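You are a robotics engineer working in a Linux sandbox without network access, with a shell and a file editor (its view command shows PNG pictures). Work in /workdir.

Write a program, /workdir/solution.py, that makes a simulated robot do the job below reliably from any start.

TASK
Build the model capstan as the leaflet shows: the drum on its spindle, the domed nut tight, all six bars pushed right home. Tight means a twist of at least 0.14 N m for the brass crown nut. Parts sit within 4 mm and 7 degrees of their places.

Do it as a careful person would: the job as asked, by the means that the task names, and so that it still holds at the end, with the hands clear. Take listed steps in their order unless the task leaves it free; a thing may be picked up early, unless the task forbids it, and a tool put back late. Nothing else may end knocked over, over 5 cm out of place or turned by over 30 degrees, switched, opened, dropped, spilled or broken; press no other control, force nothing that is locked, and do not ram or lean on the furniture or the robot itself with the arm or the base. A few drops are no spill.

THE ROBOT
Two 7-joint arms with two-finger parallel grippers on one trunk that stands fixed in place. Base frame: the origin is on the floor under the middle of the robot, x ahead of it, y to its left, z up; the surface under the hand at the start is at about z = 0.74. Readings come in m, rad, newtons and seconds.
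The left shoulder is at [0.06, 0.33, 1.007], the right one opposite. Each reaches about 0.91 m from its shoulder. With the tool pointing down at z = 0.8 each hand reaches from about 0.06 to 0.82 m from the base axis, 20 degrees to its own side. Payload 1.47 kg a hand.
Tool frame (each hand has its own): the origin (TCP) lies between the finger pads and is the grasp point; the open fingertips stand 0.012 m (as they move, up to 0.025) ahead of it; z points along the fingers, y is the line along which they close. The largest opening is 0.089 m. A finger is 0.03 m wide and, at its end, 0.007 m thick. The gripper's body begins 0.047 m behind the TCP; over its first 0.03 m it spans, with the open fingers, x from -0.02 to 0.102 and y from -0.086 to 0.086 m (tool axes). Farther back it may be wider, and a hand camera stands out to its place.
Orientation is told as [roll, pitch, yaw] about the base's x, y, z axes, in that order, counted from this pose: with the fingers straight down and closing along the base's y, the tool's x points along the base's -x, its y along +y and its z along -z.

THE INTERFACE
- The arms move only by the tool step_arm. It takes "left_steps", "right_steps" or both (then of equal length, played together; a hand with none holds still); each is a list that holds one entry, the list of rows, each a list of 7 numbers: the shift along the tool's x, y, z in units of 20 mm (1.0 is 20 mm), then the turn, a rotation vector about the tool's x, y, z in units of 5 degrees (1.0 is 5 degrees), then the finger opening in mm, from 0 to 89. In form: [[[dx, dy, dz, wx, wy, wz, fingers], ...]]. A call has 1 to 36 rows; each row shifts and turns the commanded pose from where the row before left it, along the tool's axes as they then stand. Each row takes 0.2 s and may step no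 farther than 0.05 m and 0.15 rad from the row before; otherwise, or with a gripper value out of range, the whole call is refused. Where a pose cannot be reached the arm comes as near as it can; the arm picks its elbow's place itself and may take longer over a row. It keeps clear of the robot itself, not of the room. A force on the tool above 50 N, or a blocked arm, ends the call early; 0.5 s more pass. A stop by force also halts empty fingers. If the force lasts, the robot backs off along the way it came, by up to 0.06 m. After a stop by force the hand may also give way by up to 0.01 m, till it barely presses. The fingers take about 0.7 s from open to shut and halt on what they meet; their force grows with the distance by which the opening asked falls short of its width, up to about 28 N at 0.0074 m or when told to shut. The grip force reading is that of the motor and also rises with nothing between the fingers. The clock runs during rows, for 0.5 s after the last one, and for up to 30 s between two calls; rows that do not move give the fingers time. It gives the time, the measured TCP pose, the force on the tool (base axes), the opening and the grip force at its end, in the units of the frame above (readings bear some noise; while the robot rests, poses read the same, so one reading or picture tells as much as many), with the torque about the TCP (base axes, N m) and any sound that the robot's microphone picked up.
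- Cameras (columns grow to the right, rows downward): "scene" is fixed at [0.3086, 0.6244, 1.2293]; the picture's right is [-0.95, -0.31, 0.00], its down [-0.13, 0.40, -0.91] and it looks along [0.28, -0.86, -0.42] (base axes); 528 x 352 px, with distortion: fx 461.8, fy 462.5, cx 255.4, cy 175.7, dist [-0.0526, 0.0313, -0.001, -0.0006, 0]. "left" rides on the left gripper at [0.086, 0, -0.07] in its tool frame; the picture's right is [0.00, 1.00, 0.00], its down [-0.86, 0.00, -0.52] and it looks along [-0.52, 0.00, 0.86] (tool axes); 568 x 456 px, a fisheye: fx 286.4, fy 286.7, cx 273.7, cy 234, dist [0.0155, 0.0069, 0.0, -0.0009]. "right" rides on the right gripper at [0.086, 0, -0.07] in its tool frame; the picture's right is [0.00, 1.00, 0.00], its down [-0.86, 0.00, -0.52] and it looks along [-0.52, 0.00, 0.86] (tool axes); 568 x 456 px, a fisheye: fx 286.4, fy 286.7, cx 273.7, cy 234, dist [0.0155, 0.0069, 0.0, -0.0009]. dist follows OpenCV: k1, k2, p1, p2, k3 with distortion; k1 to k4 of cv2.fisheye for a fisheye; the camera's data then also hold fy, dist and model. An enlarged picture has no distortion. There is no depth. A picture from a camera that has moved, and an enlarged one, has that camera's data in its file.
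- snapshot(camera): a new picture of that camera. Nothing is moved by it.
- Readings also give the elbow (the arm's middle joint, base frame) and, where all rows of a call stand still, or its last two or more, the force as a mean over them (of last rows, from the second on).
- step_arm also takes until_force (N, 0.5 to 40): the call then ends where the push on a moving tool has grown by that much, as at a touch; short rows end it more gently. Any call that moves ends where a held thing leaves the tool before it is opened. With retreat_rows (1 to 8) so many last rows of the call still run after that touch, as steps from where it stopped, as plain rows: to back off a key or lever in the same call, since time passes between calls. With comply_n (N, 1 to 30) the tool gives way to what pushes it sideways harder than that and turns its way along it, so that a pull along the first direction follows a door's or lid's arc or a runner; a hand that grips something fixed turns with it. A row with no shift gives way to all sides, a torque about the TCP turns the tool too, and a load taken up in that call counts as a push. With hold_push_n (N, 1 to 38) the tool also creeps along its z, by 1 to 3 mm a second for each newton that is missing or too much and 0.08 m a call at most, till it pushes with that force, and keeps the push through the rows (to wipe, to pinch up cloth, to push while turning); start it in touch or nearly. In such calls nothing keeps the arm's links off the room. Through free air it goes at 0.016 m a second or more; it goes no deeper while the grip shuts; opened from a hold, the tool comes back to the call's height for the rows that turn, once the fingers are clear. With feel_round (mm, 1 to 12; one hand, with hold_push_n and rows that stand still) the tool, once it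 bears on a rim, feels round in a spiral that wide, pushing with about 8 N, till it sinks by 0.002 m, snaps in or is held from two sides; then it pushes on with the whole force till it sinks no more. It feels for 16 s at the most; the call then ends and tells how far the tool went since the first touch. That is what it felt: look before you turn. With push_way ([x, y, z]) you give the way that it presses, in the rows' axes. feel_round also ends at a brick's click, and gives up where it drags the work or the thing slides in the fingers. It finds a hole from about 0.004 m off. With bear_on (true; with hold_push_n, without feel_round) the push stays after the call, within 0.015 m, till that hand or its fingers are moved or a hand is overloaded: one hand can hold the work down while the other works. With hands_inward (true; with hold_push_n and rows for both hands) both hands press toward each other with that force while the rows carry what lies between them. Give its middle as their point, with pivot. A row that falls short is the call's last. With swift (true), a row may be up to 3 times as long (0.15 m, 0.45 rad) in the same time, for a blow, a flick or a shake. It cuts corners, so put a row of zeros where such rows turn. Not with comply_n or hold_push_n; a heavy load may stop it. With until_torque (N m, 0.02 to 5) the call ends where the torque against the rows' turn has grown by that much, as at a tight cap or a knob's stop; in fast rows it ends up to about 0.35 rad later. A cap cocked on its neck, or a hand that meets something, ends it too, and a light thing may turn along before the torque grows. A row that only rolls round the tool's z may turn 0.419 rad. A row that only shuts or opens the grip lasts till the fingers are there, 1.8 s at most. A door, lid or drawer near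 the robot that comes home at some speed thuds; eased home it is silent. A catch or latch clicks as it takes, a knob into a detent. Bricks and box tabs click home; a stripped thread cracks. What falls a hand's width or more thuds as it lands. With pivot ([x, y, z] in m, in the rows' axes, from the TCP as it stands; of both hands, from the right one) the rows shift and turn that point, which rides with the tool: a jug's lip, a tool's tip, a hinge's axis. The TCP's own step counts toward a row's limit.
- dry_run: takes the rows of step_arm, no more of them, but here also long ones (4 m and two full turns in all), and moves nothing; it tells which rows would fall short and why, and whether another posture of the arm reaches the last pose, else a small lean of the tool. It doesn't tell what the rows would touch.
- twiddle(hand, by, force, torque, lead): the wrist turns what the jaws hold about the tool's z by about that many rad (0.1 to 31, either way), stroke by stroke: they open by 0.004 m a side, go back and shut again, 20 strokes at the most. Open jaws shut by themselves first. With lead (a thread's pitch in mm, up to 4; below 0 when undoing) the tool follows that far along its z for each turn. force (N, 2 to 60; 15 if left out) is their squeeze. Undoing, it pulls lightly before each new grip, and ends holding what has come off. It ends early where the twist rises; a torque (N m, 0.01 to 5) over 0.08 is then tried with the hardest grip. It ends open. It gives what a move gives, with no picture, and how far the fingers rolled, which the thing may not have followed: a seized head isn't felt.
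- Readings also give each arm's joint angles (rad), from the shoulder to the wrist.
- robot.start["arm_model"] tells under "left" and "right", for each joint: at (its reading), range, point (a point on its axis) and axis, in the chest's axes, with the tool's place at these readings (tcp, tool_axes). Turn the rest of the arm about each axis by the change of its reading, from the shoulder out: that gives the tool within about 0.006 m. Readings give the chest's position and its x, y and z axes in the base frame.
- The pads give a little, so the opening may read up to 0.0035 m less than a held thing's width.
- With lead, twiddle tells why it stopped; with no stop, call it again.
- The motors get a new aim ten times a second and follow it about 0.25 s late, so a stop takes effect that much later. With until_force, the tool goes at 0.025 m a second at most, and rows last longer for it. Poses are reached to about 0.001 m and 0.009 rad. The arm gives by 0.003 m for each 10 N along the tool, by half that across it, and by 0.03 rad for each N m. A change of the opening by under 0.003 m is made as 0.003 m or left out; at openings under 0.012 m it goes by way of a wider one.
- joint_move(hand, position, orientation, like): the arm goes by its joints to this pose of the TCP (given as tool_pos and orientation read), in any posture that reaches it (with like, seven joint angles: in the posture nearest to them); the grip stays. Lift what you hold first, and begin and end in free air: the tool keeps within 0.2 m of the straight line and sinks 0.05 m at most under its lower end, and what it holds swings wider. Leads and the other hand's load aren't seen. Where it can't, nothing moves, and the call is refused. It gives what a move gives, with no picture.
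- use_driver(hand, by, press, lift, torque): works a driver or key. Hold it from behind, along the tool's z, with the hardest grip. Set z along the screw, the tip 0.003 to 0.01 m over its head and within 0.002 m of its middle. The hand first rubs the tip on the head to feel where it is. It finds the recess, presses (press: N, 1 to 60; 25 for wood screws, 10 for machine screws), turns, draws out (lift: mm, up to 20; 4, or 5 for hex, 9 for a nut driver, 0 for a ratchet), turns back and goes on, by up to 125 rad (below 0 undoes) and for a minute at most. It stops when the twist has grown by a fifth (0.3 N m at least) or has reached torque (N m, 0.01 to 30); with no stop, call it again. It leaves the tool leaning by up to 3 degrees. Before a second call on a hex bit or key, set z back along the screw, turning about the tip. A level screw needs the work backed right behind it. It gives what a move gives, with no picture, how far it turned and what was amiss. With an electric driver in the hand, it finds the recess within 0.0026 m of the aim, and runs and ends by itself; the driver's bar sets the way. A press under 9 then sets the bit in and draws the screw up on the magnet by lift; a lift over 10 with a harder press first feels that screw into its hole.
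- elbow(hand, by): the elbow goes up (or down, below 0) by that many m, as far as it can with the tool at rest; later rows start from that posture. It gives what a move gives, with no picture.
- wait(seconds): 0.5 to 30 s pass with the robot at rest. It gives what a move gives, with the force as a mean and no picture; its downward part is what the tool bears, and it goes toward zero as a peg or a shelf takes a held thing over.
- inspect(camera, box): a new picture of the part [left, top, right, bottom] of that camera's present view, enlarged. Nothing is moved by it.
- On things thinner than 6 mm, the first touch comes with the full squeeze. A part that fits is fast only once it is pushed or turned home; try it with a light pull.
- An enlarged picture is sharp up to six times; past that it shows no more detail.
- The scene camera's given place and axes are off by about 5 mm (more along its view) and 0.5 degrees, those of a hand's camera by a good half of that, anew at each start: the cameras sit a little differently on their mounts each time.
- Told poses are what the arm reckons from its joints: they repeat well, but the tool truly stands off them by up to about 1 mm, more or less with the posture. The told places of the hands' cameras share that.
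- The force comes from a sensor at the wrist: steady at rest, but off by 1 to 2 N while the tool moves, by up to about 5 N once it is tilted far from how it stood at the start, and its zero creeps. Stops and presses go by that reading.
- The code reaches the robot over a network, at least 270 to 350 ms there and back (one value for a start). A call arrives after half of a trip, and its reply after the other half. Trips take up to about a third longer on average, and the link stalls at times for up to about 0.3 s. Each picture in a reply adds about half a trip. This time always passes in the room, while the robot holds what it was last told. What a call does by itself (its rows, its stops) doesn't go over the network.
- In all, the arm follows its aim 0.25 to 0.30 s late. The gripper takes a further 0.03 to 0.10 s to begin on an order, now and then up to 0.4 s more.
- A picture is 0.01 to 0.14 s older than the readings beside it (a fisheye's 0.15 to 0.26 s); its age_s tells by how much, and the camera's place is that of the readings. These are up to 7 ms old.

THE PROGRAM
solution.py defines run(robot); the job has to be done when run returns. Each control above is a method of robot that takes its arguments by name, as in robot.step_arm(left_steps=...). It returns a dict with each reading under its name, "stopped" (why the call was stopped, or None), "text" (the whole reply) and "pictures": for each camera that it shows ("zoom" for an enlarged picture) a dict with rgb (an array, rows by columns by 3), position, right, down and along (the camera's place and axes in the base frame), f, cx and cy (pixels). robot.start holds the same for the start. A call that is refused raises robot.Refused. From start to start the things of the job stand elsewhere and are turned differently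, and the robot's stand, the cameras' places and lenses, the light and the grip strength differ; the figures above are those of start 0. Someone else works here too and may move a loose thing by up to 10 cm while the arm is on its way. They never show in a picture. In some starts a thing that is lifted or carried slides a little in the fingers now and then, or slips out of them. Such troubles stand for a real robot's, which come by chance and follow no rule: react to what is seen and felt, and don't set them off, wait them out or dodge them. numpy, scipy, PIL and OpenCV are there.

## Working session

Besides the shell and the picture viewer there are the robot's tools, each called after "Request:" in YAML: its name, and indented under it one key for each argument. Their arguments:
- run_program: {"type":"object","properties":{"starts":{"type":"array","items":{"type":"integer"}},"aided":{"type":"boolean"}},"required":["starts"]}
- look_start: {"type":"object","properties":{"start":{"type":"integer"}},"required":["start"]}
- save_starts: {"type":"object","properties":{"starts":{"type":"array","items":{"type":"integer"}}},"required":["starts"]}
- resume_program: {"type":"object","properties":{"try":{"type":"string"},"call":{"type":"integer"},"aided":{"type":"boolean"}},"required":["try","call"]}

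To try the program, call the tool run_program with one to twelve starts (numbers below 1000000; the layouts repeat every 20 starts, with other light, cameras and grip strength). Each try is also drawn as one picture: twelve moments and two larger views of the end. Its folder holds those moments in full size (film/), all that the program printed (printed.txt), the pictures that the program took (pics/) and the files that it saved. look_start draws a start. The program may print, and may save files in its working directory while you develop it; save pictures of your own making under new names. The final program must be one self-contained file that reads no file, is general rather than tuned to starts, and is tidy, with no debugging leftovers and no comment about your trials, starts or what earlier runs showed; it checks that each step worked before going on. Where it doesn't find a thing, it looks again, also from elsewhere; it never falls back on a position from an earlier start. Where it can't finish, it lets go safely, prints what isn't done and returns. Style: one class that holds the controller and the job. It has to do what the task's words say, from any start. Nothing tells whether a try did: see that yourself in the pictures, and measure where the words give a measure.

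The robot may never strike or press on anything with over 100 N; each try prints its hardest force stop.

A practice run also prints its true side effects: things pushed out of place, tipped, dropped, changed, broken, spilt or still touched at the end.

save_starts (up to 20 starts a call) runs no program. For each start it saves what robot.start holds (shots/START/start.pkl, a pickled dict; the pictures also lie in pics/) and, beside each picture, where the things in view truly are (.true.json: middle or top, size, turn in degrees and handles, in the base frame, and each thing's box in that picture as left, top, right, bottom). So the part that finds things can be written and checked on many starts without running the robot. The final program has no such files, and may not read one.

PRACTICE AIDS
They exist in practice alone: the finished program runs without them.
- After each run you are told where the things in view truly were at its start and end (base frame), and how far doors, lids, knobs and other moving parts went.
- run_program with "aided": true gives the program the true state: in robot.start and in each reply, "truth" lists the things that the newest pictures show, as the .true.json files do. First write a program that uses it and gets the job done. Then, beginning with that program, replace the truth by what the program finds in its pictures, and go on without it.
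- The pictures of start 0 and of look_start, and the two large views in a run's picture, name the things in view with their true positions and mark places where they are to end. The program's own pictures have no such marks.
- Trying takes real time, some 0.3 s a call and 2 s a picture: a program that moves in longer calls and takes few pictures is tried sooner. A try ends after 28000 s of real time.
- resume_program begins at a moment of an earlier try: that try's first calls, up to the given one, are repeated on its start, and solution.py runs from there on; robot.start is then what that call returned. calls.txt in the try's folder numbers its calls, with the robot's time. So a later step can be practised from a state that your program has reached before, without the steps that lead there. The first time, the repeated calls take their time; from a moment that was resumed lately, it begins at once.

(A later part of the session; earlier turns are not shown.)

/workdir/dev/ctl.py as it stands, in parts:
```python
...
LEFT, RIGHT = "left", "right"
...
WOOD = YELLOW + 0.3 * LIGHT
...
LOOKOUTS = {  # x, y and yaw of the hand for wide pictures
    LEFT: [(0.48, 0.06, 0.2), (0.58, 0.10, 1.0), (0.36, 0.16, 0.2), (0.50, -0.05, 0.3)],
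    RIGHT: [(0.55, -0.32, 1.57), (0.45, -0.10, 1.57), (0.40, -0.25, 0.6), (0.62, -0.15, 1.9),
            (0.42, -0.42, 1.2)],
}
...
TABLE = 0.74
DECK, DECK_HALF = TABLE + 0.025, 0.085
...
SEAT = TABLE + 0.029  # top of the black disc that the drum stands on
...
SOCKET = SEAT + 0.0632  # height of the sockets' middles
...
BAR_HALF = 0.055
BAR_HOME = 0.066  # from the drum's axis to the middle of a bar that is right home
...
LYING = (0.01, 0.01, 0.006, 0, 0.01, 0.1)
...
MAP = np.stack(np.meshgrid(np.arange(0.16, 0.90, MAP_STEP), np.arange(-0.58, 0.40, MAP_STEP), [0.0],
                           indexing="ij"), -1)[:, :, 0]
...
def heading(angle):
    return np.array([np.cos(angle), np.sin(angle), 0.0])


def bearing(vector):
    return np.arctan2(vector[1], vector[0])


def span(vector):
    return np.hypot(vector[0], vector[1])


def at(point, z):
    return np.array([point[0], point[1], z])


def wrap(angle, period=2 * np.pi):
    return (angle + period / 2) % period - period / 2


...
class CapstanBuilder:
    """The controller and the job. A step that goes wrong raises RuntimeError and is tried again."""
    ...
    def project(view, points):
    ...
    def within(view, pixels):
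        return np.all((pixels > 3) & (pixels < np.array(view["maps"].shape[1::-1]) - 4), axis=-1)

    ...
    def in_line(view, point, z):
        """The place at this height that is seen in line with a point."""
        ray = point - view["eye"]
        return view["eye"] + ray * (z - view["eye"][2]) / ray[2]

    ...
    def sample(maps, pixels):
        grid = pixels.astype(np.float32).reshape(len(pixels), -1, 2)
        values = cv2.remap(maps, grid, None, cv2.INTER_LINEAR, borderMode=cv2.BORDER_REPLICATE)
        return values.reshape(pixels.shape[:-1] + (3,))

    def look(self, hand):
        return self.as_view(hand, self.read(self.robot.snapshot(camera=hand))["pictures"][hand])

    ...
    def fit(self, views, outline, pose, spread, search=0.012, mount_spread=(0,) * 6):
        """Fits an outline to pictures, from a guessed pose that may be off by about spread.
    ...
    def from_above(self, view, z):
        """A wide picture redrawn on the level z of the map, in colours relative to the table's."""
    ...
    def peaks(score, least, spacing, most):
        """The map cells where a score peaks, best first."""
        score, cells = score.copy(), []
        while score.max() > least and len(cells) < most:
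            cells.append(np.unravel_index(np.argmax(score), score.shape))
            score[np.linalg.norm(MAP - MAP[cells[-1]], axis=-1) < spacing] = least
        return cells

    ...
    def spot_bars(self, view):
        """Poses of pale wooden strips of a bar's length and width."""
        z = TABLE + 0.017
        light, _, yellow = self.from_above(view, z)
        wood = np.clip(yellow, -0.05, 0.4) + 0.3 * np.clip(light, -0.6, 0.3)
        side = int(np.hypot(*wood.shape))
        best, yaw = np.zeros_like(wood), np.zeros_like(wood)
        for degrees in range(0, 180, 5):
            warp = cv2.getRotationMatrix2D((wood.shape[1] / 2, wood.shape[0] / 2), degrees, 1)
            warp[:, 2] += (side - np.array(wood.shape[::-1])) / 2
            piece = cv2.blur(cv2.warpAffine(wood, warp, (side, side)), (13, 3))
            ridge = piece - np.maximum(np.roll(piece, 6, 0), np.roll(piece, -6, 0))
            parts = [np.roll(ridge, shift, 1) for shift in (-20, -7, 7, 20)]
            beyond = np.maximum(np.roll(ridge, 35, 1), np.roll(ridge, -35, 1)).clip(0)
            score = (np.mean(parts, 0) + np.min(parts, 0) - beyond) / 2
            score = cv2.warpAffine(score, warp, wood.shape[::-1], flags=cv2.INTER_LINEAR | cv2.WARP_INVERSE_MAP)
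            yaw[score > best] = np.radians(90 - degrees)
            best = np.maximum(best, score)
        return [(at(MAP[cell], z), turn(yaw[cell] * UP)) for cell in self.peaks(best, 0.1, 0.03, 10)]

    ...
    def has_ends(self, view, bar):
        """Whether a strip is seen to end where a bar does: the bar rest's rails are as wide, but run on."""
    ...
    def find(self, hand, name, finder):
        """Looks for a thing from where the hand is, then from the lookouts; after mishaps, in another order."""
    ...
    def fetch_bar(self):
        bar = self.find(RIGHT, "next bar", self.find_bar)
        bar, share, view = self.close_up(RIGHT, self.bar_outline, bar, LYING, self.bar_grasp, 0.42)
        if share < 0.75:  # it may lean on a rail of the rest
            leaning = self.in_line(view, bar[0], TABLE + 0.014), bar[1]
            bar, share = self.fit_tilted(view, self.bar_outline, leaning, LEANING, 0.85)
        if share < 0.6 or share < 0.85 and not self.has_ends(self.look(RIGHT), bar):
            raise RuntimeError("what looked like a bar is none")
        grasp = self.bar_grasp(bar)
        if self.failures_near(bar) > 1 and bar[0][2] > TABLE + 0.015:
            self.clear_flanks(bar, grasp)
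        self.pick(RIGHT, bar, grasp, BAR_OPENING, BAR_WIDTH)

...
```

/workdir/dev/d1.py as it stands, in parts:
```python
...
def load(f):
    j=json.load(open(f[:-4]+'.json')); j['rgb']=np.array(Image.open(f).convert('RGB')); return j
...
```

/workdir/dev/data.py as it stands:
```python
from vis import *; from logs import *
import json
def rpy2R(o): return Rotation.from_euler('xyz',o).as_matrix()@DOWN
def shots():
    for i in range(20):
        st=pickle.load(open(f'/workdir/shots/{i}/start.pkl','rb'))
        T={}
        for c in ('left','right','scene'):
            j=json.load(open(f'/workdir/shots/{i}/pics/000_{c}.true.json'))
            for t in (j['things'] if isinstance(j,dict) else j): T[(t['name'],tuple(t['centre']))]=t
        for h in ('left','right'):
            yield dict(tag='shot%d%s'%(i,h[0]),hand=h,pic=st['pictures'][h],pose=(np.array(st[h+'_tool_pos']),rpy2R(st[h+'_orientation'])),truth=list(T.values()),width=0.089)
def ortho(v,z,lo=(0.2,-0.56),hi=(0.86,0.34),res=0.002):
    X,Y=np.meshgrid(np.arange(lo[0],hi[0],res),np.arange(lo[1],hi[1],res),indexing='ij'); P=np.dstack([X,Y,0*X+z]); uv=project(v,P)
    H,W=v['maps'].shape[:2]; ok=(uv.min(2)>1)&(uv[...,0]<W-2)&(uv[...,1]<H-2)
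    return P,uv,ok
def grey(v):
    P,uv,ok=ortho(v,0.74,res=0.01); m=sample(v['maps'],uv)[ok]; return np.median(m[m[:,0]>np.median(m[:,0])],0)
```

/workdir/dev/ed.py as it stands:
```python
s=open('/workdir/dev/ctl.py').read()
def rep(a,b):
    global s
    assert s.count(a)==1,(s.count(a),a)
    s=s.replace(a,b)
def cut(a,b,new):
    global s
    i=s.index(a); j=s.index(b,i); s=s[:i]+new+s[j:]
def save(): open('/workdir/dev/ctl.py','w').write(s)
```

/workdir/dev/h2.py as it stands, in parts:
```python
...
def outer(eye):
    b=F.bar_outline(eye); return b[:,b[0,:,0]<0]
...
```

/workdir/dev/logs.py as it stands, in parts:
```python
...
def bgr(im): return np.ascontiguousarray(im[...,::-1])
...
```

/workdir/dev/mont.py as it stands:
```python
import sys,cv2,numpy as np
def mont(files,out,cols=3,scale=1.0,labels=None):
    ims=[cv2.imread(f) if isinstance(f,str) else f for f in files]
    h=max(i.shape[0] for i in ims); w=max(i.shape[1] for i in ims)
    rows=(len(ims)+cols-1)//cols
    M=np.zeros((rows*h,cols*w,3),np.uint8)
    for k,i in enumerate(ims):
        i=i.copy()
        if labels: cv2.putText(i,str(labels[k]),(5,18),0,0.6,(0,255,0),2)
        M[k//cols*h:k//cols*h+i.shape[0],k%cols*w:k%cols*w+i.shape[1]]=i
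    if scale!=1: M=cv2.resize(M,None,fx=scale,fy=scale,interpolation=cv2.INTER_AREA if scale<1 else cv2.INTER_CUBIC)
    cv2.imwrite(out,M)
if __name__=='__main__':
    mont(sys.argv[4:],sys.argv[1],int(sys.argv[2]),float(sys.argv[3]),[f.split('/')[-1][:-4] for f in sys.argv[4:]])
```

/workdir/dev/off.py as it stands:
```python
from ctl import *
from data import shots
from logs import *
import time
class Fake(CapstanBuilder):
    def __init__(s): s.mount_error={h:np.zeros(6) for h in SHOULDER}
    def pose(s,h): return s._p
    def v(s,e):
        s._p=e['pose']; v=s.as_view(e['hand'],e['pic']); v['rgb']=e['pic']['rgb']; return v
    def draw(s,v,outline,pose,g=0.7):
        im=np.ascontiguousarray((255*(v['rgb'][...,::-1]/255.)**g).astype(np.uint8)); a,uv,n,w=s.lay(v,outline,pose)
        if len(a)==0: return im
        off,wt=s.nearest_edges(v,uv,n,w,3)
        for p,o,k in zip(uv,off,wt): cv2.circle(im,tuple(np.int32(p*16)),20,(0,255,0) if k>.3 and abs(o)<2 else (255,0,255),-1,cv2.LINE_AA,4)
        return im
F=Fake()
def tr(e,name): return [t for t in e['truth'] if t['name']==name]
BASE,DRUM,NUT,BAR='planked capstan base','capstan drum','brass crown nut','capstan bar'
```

View /workdir/dev/a.png

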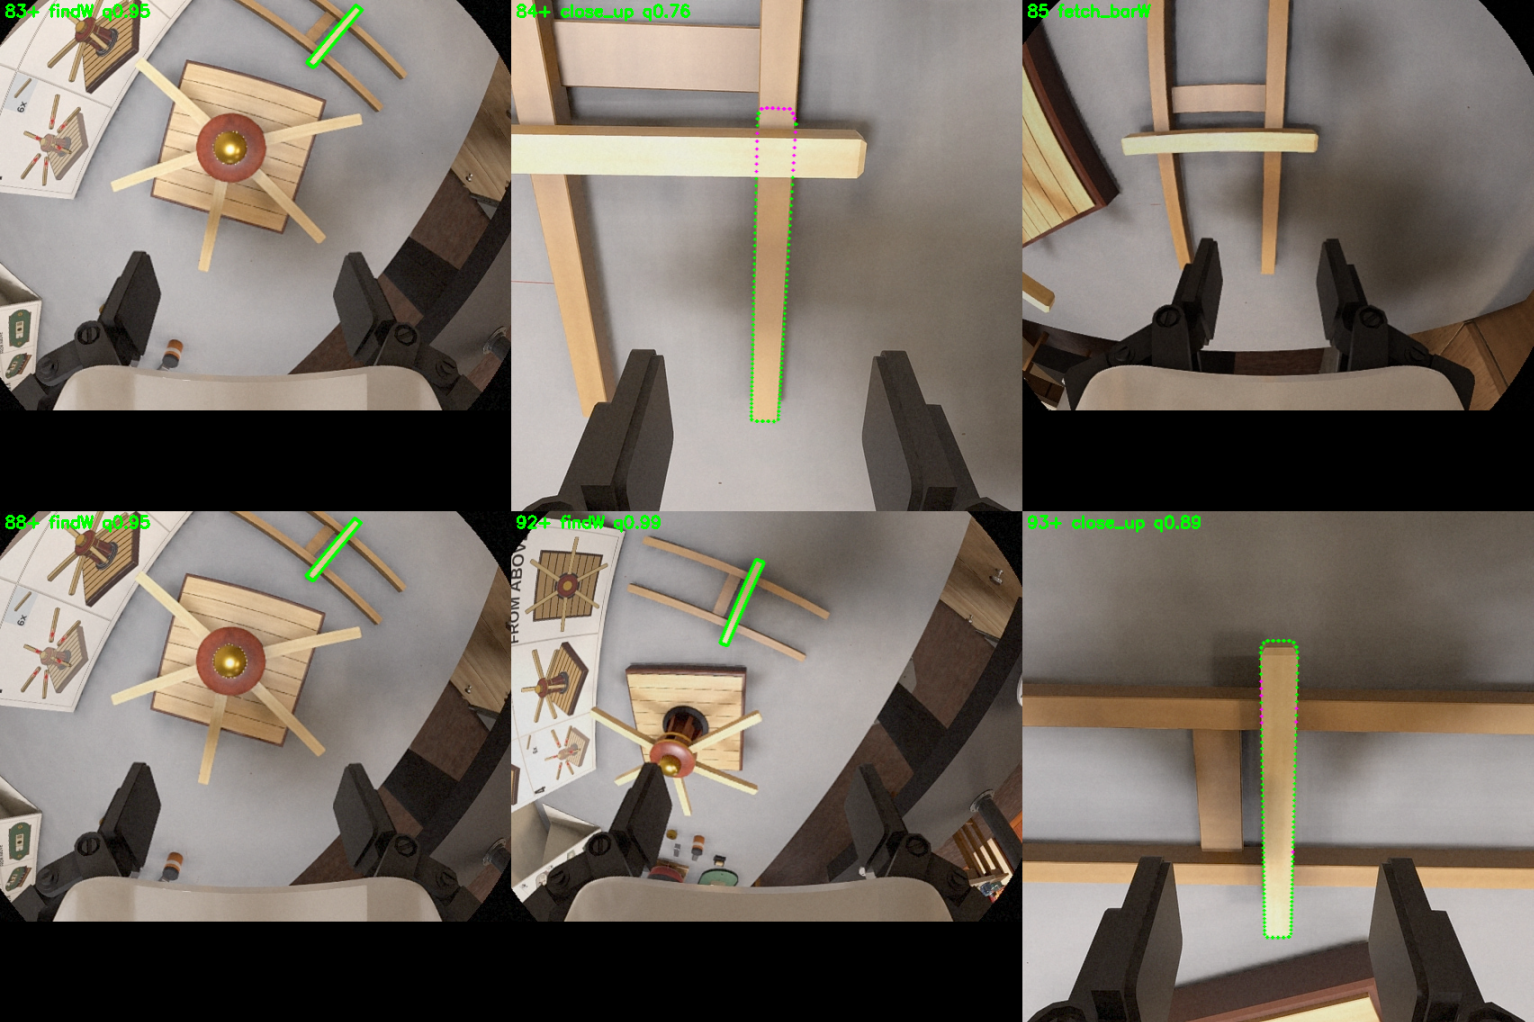

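```bash
cd /workdir/dev; cat > fb.py <<'E'
from off import *
import glob,sys,pickle
# dataset: wide right-hand pictures taken by find() while bars were being fetched, with the true loose bars
D=[]
for f in sorted(glob.glob('/workdir/runs/0[5-7]*/log.pkl')):
    try: L=pickle.load(open(f,'rb'))
    except Exception: continue
    axis=None
    for i,e in enumerate(L):
        if e['truth'] and tr(e,BASE): axis=at(tr(e,BASE)[0]['centre'],SEAT)
        if e['tag']=='findW' and e['hand']=='right' and e['truth'] and any(x[0]=='bar_outline' for x in e['fits']):
            loose=[t for t in tr(e,BAR) if t['centre'][2]<0.8]
            D.append(dict(run=f.split('/')[-2],n=i,e={k:e[k] for k in ('pic','pose','hand','error')},loose=loose,axis=axis,rest=tr(e,'bar rest')))
print(len(D),sum(len(d['loose'])==1 for d in D),sum(len(d['loose'])==0 for d in D))
pickle.dump(D,open('fb.pkl','wb'))
E
cat logs.py; python fb.py; cd ..; cat runs/0[5-7]*/events.txt | grep "close_up bar" | python -c "
import sys,re,numpy as np
g=[];b=[]
for l in sys.stdin:
    m=re.search(r'q(\S+) \[.*?\] err \[(.*?)\]',l)
    if m: (g if np.abs(np.array(m[2].split(),float)).max()<20 else b).append(float(m[1]))
print(len(g),np.percentile(g,[0,1,5,25,50]),sorted(b))"
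```

```text
import pickle,cv2,numpy as np,sys
sys.path.insert(0,'/workdir/dev')
from mont import mont
def loadlog(run):
    log=pickle.load(open('/workdir/runs/'+run+'/log.pkl','rb'))
    for e in log:
        if e['pic']['rgb'].ndim<3: e['pic']['rgb']=cv2.imdecode(e['pic']['rgb'],1)
    return log
def bgr(im): return np.ascontiguousarray(im[...,::-1])
if __name__=='__main__':
    log=loadlog(sys.argv[1]); cols=int(sys.argv[2]); sc=float(sys.argv[3]); ims=[];lab=[]
    for t in sys.argv[4:]:
        n,_,k=t.partition(':'); e=[e for e in log if e['tag']==n][int(k or 0)]
        ims.append(bgr(e['pic']['rgb'])); lab.append(t)
    mont(ims,'/workdir/dev/a.png',cols,sc,lab)
506 119 0
296 [0.57   0.6195 0.71   0.8775 0.91  ] [0.74, 0.76, 0.86]
```

```bash
cd /workdir/dev; cat > fb2.py <<'E'
from off import *
import pickle,sys,multiprocessing as mp
cv2.setNumThreads(1)
D=pickle.load(open('fb.pkl','rb'))
F.peaks=lambda s,l,sp,m,P=CapstanBuilder.peaks: P(s,l,sp,20)
def one(d):
    e=dict(d['e']); e['pic']=dict(e['pic']); e['pic']['rgb']=cv2.imdecode(e['pic']['rgb'],1)
    F.mount_error['right']=e['error']; v=F.v(e); out=[]
    for k,g in enumerate(F.spot_bars(v)):
        if span(F.in_line(v,g[0],SOCKET)-d['axis'])>BAR_HOME+0.03:
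            p,q,_=F.fit([v],F.bar_outline,g,LYING)
            if q>0.65 and TABLE<p[0][2]<DECK+0.012:
                true=any(span(p[0]-t['centre'])<0.015 and abs(wrap(bearing(p[1][:,0])-np.radians(t['yaw']),np.pi))<0.2 for t in d['loose'])
                prof=[]
                for lengths in np.outer((-1,1),BAR_HALF+np.arange(0.008,0.108,0.002)):
                    b=np.array([[(x,y,0) for x in lengths] for y in (-0.012,0,0.012)]); px=F.project(v,p[0]+b@p[1].T)
                    prof.append((F.sample(v['maps'],px)@WOOD,F.within(v,px).all(0)))
                b=np.array([[(x,y,0) for x in np.linspace(-.045,.045,30)] for y in (-0.012,0,0.012)]); own=F.sample(v['maps'],F.project(v,p[0]+b@p[1].T))
                out.append(dict(k=k,q=q,true=true,prof=prof,own=own,p=p,ends=F.has_ends(v,p)))
    return dict(run=d['run'],n=d['n'],c=out,nloose=len(d['loose']),tool=e['pose'][0])
if __name__=='__main__':
    with mp.Pool(2) as P: R=P.map(one,D,8)
    pickle.dump(R,open('fb2.pkl','wb'))
E
time OMP_NUM_THREADS=1 timeout 570 python fb2.py
```

```text
real	2m22.270s
user	4m28.954s
sys	0m11.573s
```

```bash
cd /workdir/dev; cat > fb3.py <<'E'
import pickle,numpy as np,collections
R=pickle.load(open('fb2.pkl','rb'))
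def runon(c,mode,pct,N=30,need=7):
    worst=-1;unk=False
    for (l,m,r),seen in c['prof']:
        s=seen[:N]
        if not s[:need].all(): unk=True; continue
        side={'max':np.maximum(l,r),'mean':(l+r)/2,'mix':.75*np.maximum(l,r)+.25*np.minimum(l,r)}[mode]
        worst=max(worst,np.percentile((m-side)[:N][s],pct))
    return worst,unk
def ev(name,score):
    n=collections.Counter()
    for r in R:
        cs=[(score(c),c['true']) for c in r['c']]; cs=[x for x in cs if x[0] is not None]
        k='none' if not cs else 'true' if max(cs)[1] else 'FALSE'
        n[k,r['nloose']==1]+=1; n['fp']+=sum(not t for _,t in cs); n['tp']+=sum(t for _,t in cs)
    print('%-34s'%name,'last: true %d none %d FALSE %d | rest: true %d none %d FALSE %d | tp %d fp %d'%(*[n[k,b] for b in (True,False) for k in ('true','none','FALSE')],n['tp'],n['fp']))
def rule(mode='max',pct=65,thr=.06,most=10,N=30,q=.76,unkpen=None,need=7):
    def f(c):
        w,u=runon(c,mode,pct,N,need)
        if c['k']>=most or c['q']<=q or w>thr or (u and unkpen is None): return None
        return c['q']-(unkpen if u else 0)
    return f
if __name__=='__main__':
    ev('now',rule())
    ev('most16',rule(most=16)); ev('most20',rule(most=20))
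    for mode in ('max','mix','mean'):
        for pct,thr in ((65,.06),(50,.06),(65,.1),(80,.1),(50,.03)):
            ev('%s %d %.2f'%(mode,pct,thr),rule(mode,pct,thr,16))
    for need in (1,3,5): ev('need %d'%need,rule(most=16,need=need))
    ev('unk',rule(most=16,unkpen=.15)); ev('N50',rule(most=16,N=50)); ev('q.8',rule(most=16,q=.8)); ev('q.85',rule(most=16,q=.85))
    T=[c for r in R for c in r['c'] if c['true']]; Fa=[c for r in R for c in r['c'] if not c['true']]
    print(len(T),len(Fa),np.percentile([c['q'] for c in T],[1,5,25,50]),np.percentile([c['k'] for c in T],[50,90,99,100]))
    print('last bar spotted at all',sum(any(c['true'] for c in r['c']) for r in R if r['nloose']==1))
E
python fb3.py
```

```text
now                                last: true 54 none 63 FALSE 2 | rest: true 247 none 140 FALSE 0 | tp 702 fp 2
most16                             last: true 57 none 60 FALSE 2 | rest: true 250 none 137 FALSE 0 | tp 709 fp 2
most20                             last: true 57 none 60 FALSE 2 | rest: true 250 none 137 FALSE 0 | tp 709 fp 2
max 65 0.06                        last: true 57 none 60 FALSE 2 | rest: true 250 none 137 FALSE 0 | tp 709 fp 2
max 50 0.06                        last: true 58 none 56 FALSE 5 | rest: true 250 none 131 FALSE 6 | tp 716 fp 24
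max 65 0.10                        last: true 57 none 59 FALSE 3 | rest: true 250 none 132 FALSE 5 | tp 713 fp 24
max 80 0.10                        last: true 48 none 70 FALSE 1 | rest: true 248 none 139 FALSE 0 | tp 697 fp 1
max 50 0.03                        last: true 58 none 58 FALSE 3 | rest: true 251 none 133 FALSE 3 | tp 716 fp 12
mix 65 0.06                        last: true 55 none 63 FALSE 1 | rest: true 249 none 138 FALSE 0 | tp 702 fp 1
mix 50 0.06                        last: true 58 none 59 FALSE 2 | rest: true 250 none 133 FALSE 4 | tp 715 fp 9
mix 65 0.10                        last: true 57 none 61 FALSE 1 | rest: true 250 none 137 FALSE 0 | tp 708 fp 1
mix 80 0.10                        last: true 48 none 71 FALSE 0 | rest: true 248 none 139 FALSE 0 | tp 694 fp 0
mix 50 0.03                        last: true 57 none 60 FALSE 2 | rest: true 254 none 133 FALSE 0 | tp 714 fp 3
mean 65 0.06                       last: true 53 none 65 FALSE 1 | rest: true 248 none 139 FALSE 0 | tp 690 fp 1
mean 50 0.06                       last: true 57 none 60 FALSE 2 | rest: true 253 none 133 FALSE 1 | tp 714 fp 4
mean 65 0.10                       last: true 55 none 63 FALSE 1 | rest: true 248 none 139 FALSE 0 | tp 696 fp 1
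mean 80 0.10                       last: true 44 none 75 FALSE 0 | rest: true 241 none 146 FALSE 0 | tp 662 fp 0
mean 50 0.03                       last: true 57 none 60 FALSE 2 | rest: true 253 none 134 FALSE 0 | tp 706 fp 3
need 1                             last: true 59 none 57 FALSE 3 | rest: true 274 none 113 FALSE 0 | tp 753 fp 3
need 3                             last: true 59 none 57 FALSE 3 | rest: true 269 none 118 FALSE 0 | tp 743 fp 3
need 5                             last: true 57 none 60 FALSE 2 | rest: true 257 none 130 FALSE 0 | tp 722 fp 2
unk                                last: true 72 none 36 FALSE 11 | rest: true 346 none 23 FALSE 18 | tp 994 fp 60
N50                                last: true 58 none 57 FALSE 4 | rest: true 254 none 133 FALSE 0 | tp 716 fp 5
q.8                                last: true 51 none 66 FALSE 2 | rest: true 247 none 140 FALSE 0 | tp 694 fp 2
q.85                               last: true 42 none 76 FALSE 1 | rest: true 240 none 147 FALSE 0 | tp 660 fp 1
1057 1494 [0.68335813 0.76137466 0.90901616 0.93797755] [ 1.  7. 14. 18.]
last bar spotted at all 84
```

```bash
cd /workdir/dev; cat > fb4.py <<'E'
from fb3 import *
from off import *
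D=pickle.load(open('fb.pkl','rb')); n=collections.Counter(); ims=[]; lab=[]
for d,r in zip(D,R):
    if r['nloose']!=1: continue
    lk=[i for i,l in enumerate(LOOKOUTS[RIGHT]) if span(r['tool']-at(l,1))<.01]; lk=lk[0] if lk else -1
    t=[c for c in r['c'] if c['true']]
    why='unspotted' if not t else 'rank' if t[0]['k']>=10 else 'share' if t[0]['q']<=.76 else 'edge' if runon(t[0],'max',65)[1] else 'runs on' if not t[0]['ends'] else 'ok'
    b=d['loose'][0]; onrest=abs(b['centre'][2]-.757)<.0015
    n[lk,onrest,why]+=1
    if lk>=0 and why!='ok' and onrest:
        e=dict(d['e']); e['pic']=dict(e['pic']); e['pic']['rgb']=cv2.imdecode(e['pic']['rgb'],1); F.mount_error['right']=e['error']; v=F.v(e)
        u=F.project(v,np.array(b['centre'])).astype(int); im=cv2.copyMakeBorder(bgr(e['pic']['rgb']),80,80,80,80,0)[max(0,u[1]):max(0,u[1])+160,max(0,u[0]):max(0,u[0])+160]
        if im.shape[:2]==(160,160): ims.append(im); lab.append('%s %d %s'%(d['run'][:3]+'/'+d['run'][9:],lk,why))
for k in sorted(n): print(k,n[k])
print(len(ims)); mont(ims[:24],'a.png',6,1.6,lab[:24])
E
python fb4.py
```

```text
(-1, False, 'edge') 2
(-1, False, 'ok') 6
(-1, False, 'unspotted') 8
(-1, True, 'edge') 13
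(-1, True, 'ok') 1
(-1, True, 'rank') 2
(-1, True, 'runs on') 1
(-1, True, 'share') 1
(-1, True, 'unspotted') 11
(0, False, 'ok') 14
(0, True, 'ok') 23
(0, True, 'rank') 1
(0, True, 'unspotted') 3
(1, False, 'ok') 2
(1, False, 'unspotted') 1
(1, True, 'rank') 1
(1, True, 'share') 1
(1, True, 'unspotted') 2
(2, False, 'ok') 1
(2, False, 'share') 2
(2, False, 'unspotted') 1
(2, True, 'ok') 2
(2, True, 'rank') 2
(2, True, 'share') 1
(3, False, 'runs on') 2
(3, False, 'unspotted') 3
(3, True, 'ok') 2
(3, True, 'unspotted') 1
(4, False, 'ok') 3
(4, False, 'unspotted') 5
(4, True, 'share') 1
13
```

View /workdir/dev/a.png

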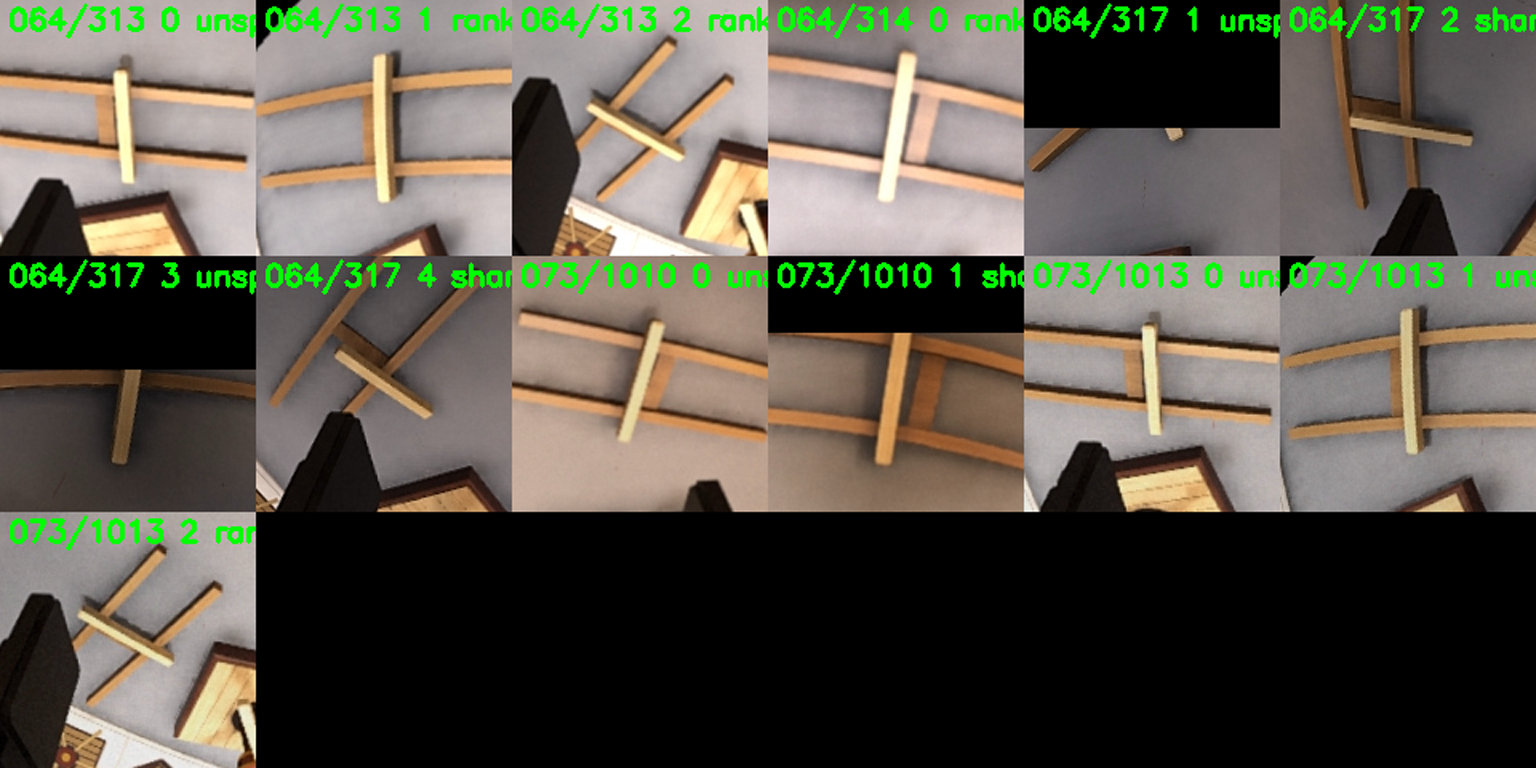

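```bash
cd /workdir/dev; cat > fb5.py <<'E'
from off import *
import pickle,sys,multiprocessing as mp
cv2.setNumThreads(1)
D=[d for d in pickle.load(open('fb.pkl','rb')) if d['nloose' if 0 else 'loose'] and len(d['loose'])<=2]
VAR=[(0,1,.3),(0,.7,.3),(0.5,1,.3),(0.5,.7,.3),(1,1,.3),(1,.7,.3),(0.5,.7,.5)]
def score(v,rw,mix,lw):
    z=TABLE+.017; light,red,yellow=F.from_above(v,z)
    wood=np.clip(yellow-rw*red.clip(0),-0.05,0.4)+lw*np.clip(light,-0.6,0.3)
    side=int(np.hypot(*wood.shape)); best,yaw=np.zeros_like(wood),np.zeros_like(wood)
    for degrees in range(0,180,5):
        warp=cv2.getRotationMatrix2D((wood.shape[1]/2,wood.shape[0]/2),degrees,1); warp[:,2]+=(side-np.array(wood.shape[::-1]))/2
        piece=cv2.blur(cv2.warpAffine(wood,warp,(side,side)),(13,3)); a,b=np.roll(piece,6,0),np.roll(piece,-6,0)
        ridge=piece-mix*np.maximum(a,b)-(1-mix)*np.minimum(a,b)
        parts=[np.roll(ridge,s,1) for s in (-20,-7,7,20)]
        beyond=np.maximum(np.roll(ridge,35,1),np.roll(ridge,-35,1)).clip(0)
        s=cv2.warpAffine((np.mean(parts,0)+np.min(parts,0)-beyond)/2,warp,wood.shape[::-1],flags=cv2.INTER_LINEAR|cv2.WARP_INVERSE_MAP)
        yaw[s>best]=np.radians(90-degrees); best=np.maximum(best,s)
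    return best,yaw
def one(d):
    e=dict(d['e']); e['pic']=dict(e['pic']); e['pic']['rgb']=cv2.imdecode(e['pic']['rgb'],1); F.mount_error['right']=e['error']; v=F.v(e); out=[]
    bars=[]
    for t in d['loose']:
        P=np.array(t['centre'])+np.outer(np.linspace(-.06,.06,7),heading(np.radians(t['yaw']))); px=F.project(v,P); rays=(P-v['eye'])@v['tool'][1]
        if F.within(v,px).all() and (rays[:,2]>-.45*rays[:,0]).all() and F.sample(v['maps'],px[:,None])[1:-1,0,2].min()>np.median(v['maps'][...,2])-.05: bars.append(t)
    if not bars: return []
    res=[[] for _ in bars]
    for var in VAR:
        best,yaw=score(v,*var)
        for sp in (.03,.02):
            cells=F.peaks(best,0.02,sp,30)
            for t,r in zip(bars,res):
                k=[(i,best[c]) for i,c in enumerate(cells) if span(MAP[c]-t['centre'])<.016 and abs(wrap(yaw[c]-np.radians(t['yaw']),np.pi))<.16]
                r.append(k[0] if k else (99,0))
    return res
if __name__=='__main__':
    with mp.Pool(2) as P: R=np.array(sum(P.map(one,D,4),[]))
    print(R.shape); pickle.dump(R,open('fb5.pkl','wb'))
    for i,(var,sp) in enumerate([(a,b) for a in VAR for b in (.03,.02)]):
        k,s=R[:,i].T; print(var,sp,'top5 %d top10 %d top16 %d any %d | >.1&10 %d >.06&14 %d'%((k<5).sum(),(k<10).sum(),(k<16).sum(),(k<99).sum(),((k<10)&(s>.1)).sum(),((k<14)&(s>.06)).sum()),np.percentile(s[k<99],[2,10,50]).round(2))
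E
time OMP_NUM_THREADS=1 timeout 570 python fb5.py
```

```text
(231, 14, 2)
(0, 1, 0.3) 0.03 top5 169 top10 197 top16 207 any 213 | >.1&10 197 >.06&14 206 [0.07 0.14 0.26]
(0, 1, 0.3) 0.02 top5 158 top10 193 top16 205 any 219 | >.1&10 193 >.06&14 201 [0.1  0.13 0.25]
(0, 0.7, 0.3) 0.03 top5 197 top10 208 top16 216 any 218 | >.1&10 208 >.06&14 215 [0.13 0.18 0.27]
(0, 0.7, 0.3) 0.02 top5 185 top10 207 top16 218 any 223 | >.1&10 207 >.06&14 215 [0.13 0.17 0.27]
(0.5, 1, 0.3) 0.03 top5 204 top10 210 top16 219 any 219 | >.1&10 209 >.06&14 214 [0.09 0.17 0.27]
(0.5, 1, 0.3) 0.02 top5 203 top10 210 top16 216 any 224 | >.1&10 210 >.06&14 213 [0.08 0.15 0.27]
(0.5, 0.7, 0.3) 0.03 top5 209 top10 220 top16 221 any 224 | >.1&10 220 >.06&14 221 [0.15 0.18 0.28]
(0.5, 0.7, 0.3) 0.02 top5 209 top10 220 top16 220 any 225 | >.1&10 220 >.06&14 220 [0.13 0.18 0.28]
(1, 1, 0.3) 0.03 top5 214 top10 221 top16 221 any 221 | >.1&10 217 >.06&14 221 [0.1  0.19 0.29]
(1, 1, 0.3) 0.02 top5 213 top10 219 top16 221 any 224 | >.1&10 216 >.06&14 220 [0.08 0.19 0.29]
(1, 0.7, 0.3) 0.03 top5 219 top10 222 top16 225 any 225 | >.1&10 222 >.06&14 225 [0.13 0.2  0.3 ]
(1, 0.7, 0.3) 0.02 top5 217 top10 222 top16 223 any 226 | >.1&10 222 >.06&14 222 [0.12 0.2  0.3 ]
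(0.5, 0.7, 0.5) 0.03 top5 220 top10 221 top16 224 any 225 | >.1&10 221 >.06&14 223 [0.18 0.27 0.38]
(0.5, 0.7, 0.5) 0.02 top5 220 top10 220 top16 223 any 226 | >.1&10 220 >.06&14 223 [0.16 0.27 0.38]
real	7m9.536s
user	13m35.664s
sys	0m21.111s
```

```bash
cd /workdir/dev; python - <<'E'
from ed import *
rep('''        light, _, yellow = self.from_above(view, z)
        wood = np.clip(yellow, -0.05, 0.4) + 0.3 * np.clip(light, -0.6, 0.3)
''','''        light, red, yellow = self.from_above(view, z)
        wood = np.clip(yellow - 0.7 * red.clip(0), -0.05, 0.4) + 0.4 * np.clip(light, -0.6, 0.3)
''')
rep('''            ridge = piece - np.maximum(np.roll(piece, 6, 0), np.roll(piece, -6, 0))
''','''            flanks = np.roll(piece, 6, 0), np.roll(piece, -6, 0)
            ridge = piece - 0.7 * np.maximum(*flanks) - 0.3 * np.minimum(*flanks)
''')
rep("self.peaks(best, 0.1, 0.03, 10)","self.peaks(best, 0.1, 0.03, 12)")
rep('''        if share < 0.6 or share < 0.85 and not self.has_ends(self.look(RIGHT), bar):
''','''        if share < 0.6 or not self.has_ends(self.look(RIGHT), bar):
''')
save()
E
cp fb2.pkl fb2_old.pkl; OMP_NUM_THREADS=1 timeout 570 python fb2.py; python - <<'E'
from fb3 import *
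for most in (8,10,12,16): ev('most%d'%most,rule(most=most))
for mode,pct,thr in (('mix',65,.06),('mix',65,.08),('mix',65,.1),('mix',60,.06),('mix',70,.1),('max',70,.08)): ev('%s %d %.2f'%(mode,pct,thr),rule(mode,pct,thr,12))
for need in (3,5): ev('need %d'%need,rule('mix',65,.08,12,need=need))
f=rule(most=12)
for r in R:
    for c in r['c']:
        if not c['true'] and f(c): print(r['run'],r['n'],c['k'],round(c['q'],2),c['p'][0].round(3),runon(c,'max',65),runon(c,'mix',65))
E
```

```text
most8                              last: true 56 none 62 FALSE 1 | rest: true 250 none 137 FALSE 0 | tp 716 fp 2
most10                             last: true 56 none 62 FALSE 1 | rest: true 250 none 137 FALSE 0 | tp 717 fp 2
most12                             last: true 54 none 62 FALSE 3 | rest: true 250 none 137 FALSE 0 | tp 718 fp 5
most16                             last: true 54 none 62 FALSE 3 | rest: true 250 none 137 FALSE 0 | tp 721 fp 5
mix 65 0.06                        last: true 52 none 64 FALSE 3 | rest: true 249 none 138 FALSE 0 | tp 711 fp 4
mix 65 0.08                        last: true 54 none 62 FALSE 3 | rest: true 250 none 137 FALSE 0 | tp 716 fp 4
mix 65 0.10                        last: true 54 none 62 FALSE 3 | rest: true 250 none 137 FALSE 0 | tp 717 fp 4
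mix 60 0.06                        last: true 53 none 60 FALSE 6 | rest: true 252 none 135 FALSE 0 | tp 719 fp 7
mix 70 0.10                        last: true 52 none 65 FALSE 2 | rest: true 249 none 138 FALSE 0 | tp 714 fp 3
max 70 0.08                        last: true 53 none 64 FALSE 2 | rest: true 249 none 138 FALSE 0 | tp 715 fp 3
need 3                             last: true 56 none 60 FALSE 3 | rest: true 269 none 118 FALSE 0 | tp 751 fp 4
need 5                             last: true 54 none 62 FALSE 3 | rest: true 257 none 130 FALSE 0 | tp 729 fp 4
064_start317 119 10 0.85 [ 0.577 -0.368  0.762] (np.float64(0.0010615839622915236), False) (np.float64(0.0016653145558666823), False)
064_start317 128 11 0.84 [ 0.579 -0.368  0.763] (np.float64(0.0017453673062846516), False) (np.float64(0.0024350501107981205), False)
069_start328 110 11 0.77 [ 0.546 -0.232  0.763] (np.float64(-0.00950636312365518), False) (np.float64(0.041893990375101366), False)
069_start329 117 3 0.79 [ 0.666 -0.227  0.756] (np.float64(0.0595473182201385), False) (np.float64(0.13030801950953882), False)
069_start329 156 5 0.86 [ 0.609 -0.287  0.752] (np.float64(0.013362208339385671), False) (np.float64(0.014967443477362391), False)
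```

```bash
cd /workdir/dev; python fb4.py | tr '\n' ';'; python - <<'E'
from fb3 import *
from off import *
D=pickle.load(open('fb.pkl','rb')); O=pickle.load(open('fb2_old.pkl','rb')); f=rule(most=10)
for d,r,o in zip(D,R,O):
    if r['nloose']==1:
        a=[(c['k'],round(c['q'],2),bool(f(c)),c['p'][0][2].round(3)) for c in r['c'] if c['true']]; b=[(c['k'],round(c['q'],2),bool(f(c))) for c in o['c'] if c['true']]
        if any(x[2] for x in a)!=any(x[2] for x in b): print(r['run'],r['n'],'new',*a,'old',*b)
E
```

```text
(-1, False, 'edge') 3;(-1, False, 'ok') 3;(-1, False, 'unspotted') 10;(-1, True, 'edge') 13;(-1, True, 'ok') 1;(-1, True, 'rank') 2;(-1, True, 'runs on') 1;(-1, True, 'share') 1;(-1, True, 'unspotted') 11;(0, False, 'ok') 14;(0, True, 'ok') 26;(0, True, 'share') 1;(1, False, 'ok') 2;(1, False, 'unspotted') 1;(1, True, 'edge') 1;(1, True, 'share') 2;(1, True, 'unspotted') 1;(2, False, 'ok') 1;(2, False, 'share') 2;(2, False, 'unspotted') 1;(2, True, 'ok') 4;(2, True, 'share') 1;(3, False, 'runs on') 2;(3, False, 'unspotted') 3;(3, True, 'ok') 2;(3, True, 'unspotted') 1;(4, False, 'ok') 3;(4, False, 'unspotted') 5;(4, True, 'share') 1;8;064_start313 86 new (0, np.float64(0.84), True, np.float64(0.76)) old
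064_start313 88 new (0, np.float64(0.87), True, np.float64(0.756)) old (12, np.float64(0.87), False)
064_start314 109 new (0, np.float64(0.83), True, np.float64(0.763)) old (10, np.float64(0.83), False)
069_start323 94 new old (2, np.float64(0.77), True)
070_start325 155 new old (2, np.float64(0.93), True)
070_start325 160 new old (2, np.float64(0.95), True)
073_start1013 89 new (0, np.float64(0.84), True, np.float64(0.755)) old
073_start1013 91 new (0, np.float64(0.85), True, np.float64(0.754)) old (11, np.float64(0.85), False)
```

View /workdir/dev/a.png

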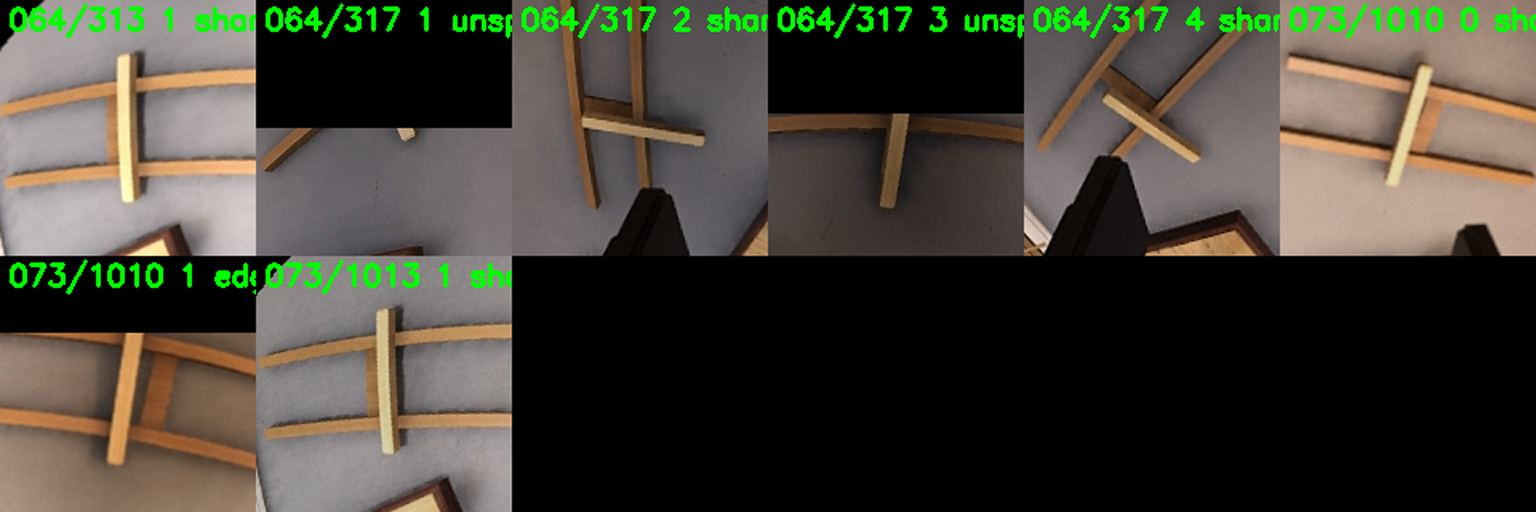

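```bash
cd /workdir/dev; python - <<'E'
from fb3 import *
for q in (.76,.73,.7,.68,.65):
    for most in (8,10): ev('q%.2f most%d'%(q,most),rule(most=most,q=q))
    ev('q%.2f mix .08'%q,rule('mix',65,.08,10,q=q,need=4))
f=rule('mix',65,.08,10,q=.65,need=4)
for r in R:
    for c in r['c']:
        if not c['true'] and f(c): print(r['run'],r['n'],c['k'],round(c['q'],2),c['p'][0].round(3),np.round(runon(c,'mix',65)[0],2))
E
```

```text
q0.76 most8                        last: true 56 none 62 FALSE 1 | rest: true 250 none 137 FALSE 0 | tp 716 fp 2
q0.76 most10                       last: true 56 none 62 FALSE 1 | rest: true 250 none 137 FALSE 0 | tp 717 fp 2
q0.76 mix .08                      last: true 56 none 62 FALSE 1 | rest: true 262 none 125 FALSE 0 | tp 737 fp 1
q0.73 most8                        last: true 59 none 58 FALSE 2 | rest: true 258 none 129 FALSE 0 | tp 737 fp 5
q0.73 most10                       last: true 59 none 58 FALSE 2 | rest: true 258 none 129 FALSE 0 | tp 738 fp 5
q0.73 mix .08                      last: true 59 none 59 FALSE 1 | rest: true 270 none 117 FALSE 0 | tp 758 fp 3
q0.70 most8                        last: true 62 none 53 FALSE 4 | rest: true 258 none 128 FALSE 1 | tp 746 fp 23
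q0.70 most10                       last: true 62 none 53 FALSE 4 | rest: true 258 none 128 FALSE 1 | tp 751 fp 26
q0.70 mix .08                      last: true 62 none 55 FALSE 2 | rest: true 270 none 116 FALSE 1 | tp 771 fp 23
q0.68 most8                        last: true 62 none 53 FALSE 4 | rest: true 258 none 127 FALSE 2 | tp 750 fp 39
q0.68 most10                       last: true 62 none 53 FALSE 4 | rest: true 258 none 127 FALSE 2 | tp 759 fp 46
q0.68 mix .08                      last: true 63 none 52 FALSE 4 | rest: true 270 none 115 FALSE 2 | tp 779 fp 42
q0.65 most8                        last: true 62 none 53 FALSE 4 | rest: true 258 none 126 FALSE 3 | tp 757 fp 66
q0.65 most10                       last: true 62 none 53 FALSE 4 | rest: true 258 none 126 FALSE 3 | tp 768 fp 83
q0.65 mix .08                      last: true 63 none 52 FALSE 4 | rest: true 270 none 115 FALSE 2 | tp 788 fp 70
051_start300 44 6 0.69 [ 0.596 -0.324  0.762] 0.01
051_start300 51 5 0.66 [0.757 0.081 0.755] -0.01
051_start300 51 6 0.69 [ 0.596 -0.323  0.762] 0.0
051_start300 58 4 0.72 [0.755 0.079 0.756] -0.01
051_start300 79 3 0.67 [0.757 0.081 0.755] -0.01
051_start303 83 5 0.67 [ 0.714 -0.059  0.754] 0.04
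051_start305 57 9 0.68 [0.73  0.117 0.755] 0.0
051_start305 66 8 0.68 [0.73  0.117 0.755] 0.0
051_start305 77 6 0.69 [0.73  0.117 0.756] 0.0
051_start305 84 7 0.69 [0.729 0.116 0.756] 0.01
051_start305 91 7 0.68 [0.729 0.116 0.756] 0.0
051_start306 57 5 0.7 [ 0.588 -0.354  0.761] 0.0
051_start306 64 6 0.68 [ 0.625 -0.373  0.761] -0.0
064_start310 73 8 0.65 [0.691 0.087 0.754] 0.01
064_start310 80 6 0.69 [0.691 0.087 0.754] 0.0
064_start312 70 5 0.68 [ 0.475 -0.355  0.752] 0.07
064_start314 111 4 0.68 [0.703 0.111 0.757] 0.02
064_start315 49 6 0.65 [0.764 0.17  0.759] -0.03
064_start315 67 7 0.69 [0.764 0.171 0.758] -0.03
064_start315 81 4 0.65 [0.763 0.165 0.759] -0.01
064_start317 64 7 0.73 [ 0.602 -0.347  0.757] 0.01
064_start317 71 7 0.73 [ 0.602 -0.347  0.758] 0.01
064_start317 78 7 0.74 [ 0.602 -0.347  0.757] 0.01
064_start317 85 8 0.73 [ 0.602 -0.347  0.758] 0.01
064_start317 93 7 0.74 [ 0.602 -0.346  0.758] 0.01
064_start317 108 3 0.65 [ 0.376 -0.461  0.761] 0.02
064_start318 64 8 0.7 [0.75  0.138 0.755] 0.01
064_start318 69 3 0.72 [ 0.714 -0.086  0.754] 0.05
064_start318 69 9 0.68 [0.749 0.136 0.756] 0.01
064_start318 74 3 0.69 [ 0.714 -0.087  0.755] 0.07
064_start318 90 2 0.67 [ 0.715 -0.084  0.755] 0.06
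064_start318 95 9 0.67 [0.75  0.138 0.755] 0.0
064_start318 110 9 0.68 [0.748 0.134 0.757] -0.01
065_start318 23 8 0.69 [0.748 0.132 0.758] -0.0
065_start318 27 2 0.68 [ 0.714 -0.087  0.754] 0.06
066_start318 43 1 0.67 [ 0.714 -0.083  0.757] 0.05
069_start320 86 6 0.7 [0.752 0.086 0.757] 0.04
069_start320 100 5 0.67 [0.767 0.072 0.759] -0.01
069_start320 107 6 0.7 [0.752 0.087 0.756] 0.04
069_start320 114 5 0.7 [0.752 0.087 0.757] 0.01
069_start320 121 4 0.67 [0.756 0.085 0.757] -0.04
069_start320 132 5 0.72 [0.83  0.046 0.766] 0.01
069_start320 140 5 0.7 [0.752 0.086 0.757] 0.04
069_start324 74 6 0.72 [ 0.519 -0.395  0.755] 0.0
069_start324 79 6 0.73 [ 0.519 -0.395  0.754] 0.07
069_start326 81 6 0.68 [ 0.591 -0.355  0.761] 0.0
069_start326 90 7 0.67 [ 0.874 -0.01   0.759] -0.0
069_start328 87 5 0.67 [ 0.82  -0.061  0.753] 0.0
069_start328 94 6 0.68 [ 0.819 -0.062  0.754] -0.0
069_start328 94 9 0.67 [ 0.627 -0.25   0.762] 0.0
069_start328 101 6 0.67 [ 0.819 -0.063  0.754] 0.0
069_start328 106 8 0.67 [ 0.822 -0.06   0.75 ] 0.01
069_start328 110 6 0.68 [ 0.819 -0.064  0.755] 0.0
069_start329 124 5 0.66 [ 0.705 -0.247  0.756] 0.0
069_start329 137 6 0.68 [ 0.703 -0.246  0.755] 0.01
069_start329 142 6 0.7 [ 0.703 -0.244  0.759] 0.0
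069_start329 149 6 0.69 [ 0.704 -0.244  0.759] 0.01
069_start329 156 5 0.86 [ 0.609 -0.287  0.752] 0.01
070_start325 93 8 0.71 [0.73  0.116 0.756] -0.01
070_start325 111 6 0.7 [0.73  0.116 0.757] -0.01
070_start325 131 7 0.71 [0.728 0.113 0.758] -0.0
070_start325 149 5 0.7 [0.73  0.116 0.756] -0.01
073_start1002 59 9 0.67 [0.852 0.007 0.757] 0.01
073_start1002 74 9 0.66 [0.85  0.006 0.758] 0.01
073_start1010 61 5 0.72 [0.692 0.082 0.757] -0.0
073_start1010 69 4 0.71 [0.692 0.084 0.756] -0.01
073_start1010 71 8 0.67 [0.709 0.075 0.756] -0.0
073_start1010 79 3 0.71 [0.692 0.085 0.756] -0.01
073_start1010 81 5 0.7 [0.707 0.073 0.757] -0.0
073_start1013 56 3 0.72 [ 0.575 -0.174  0.758] 0.01
```

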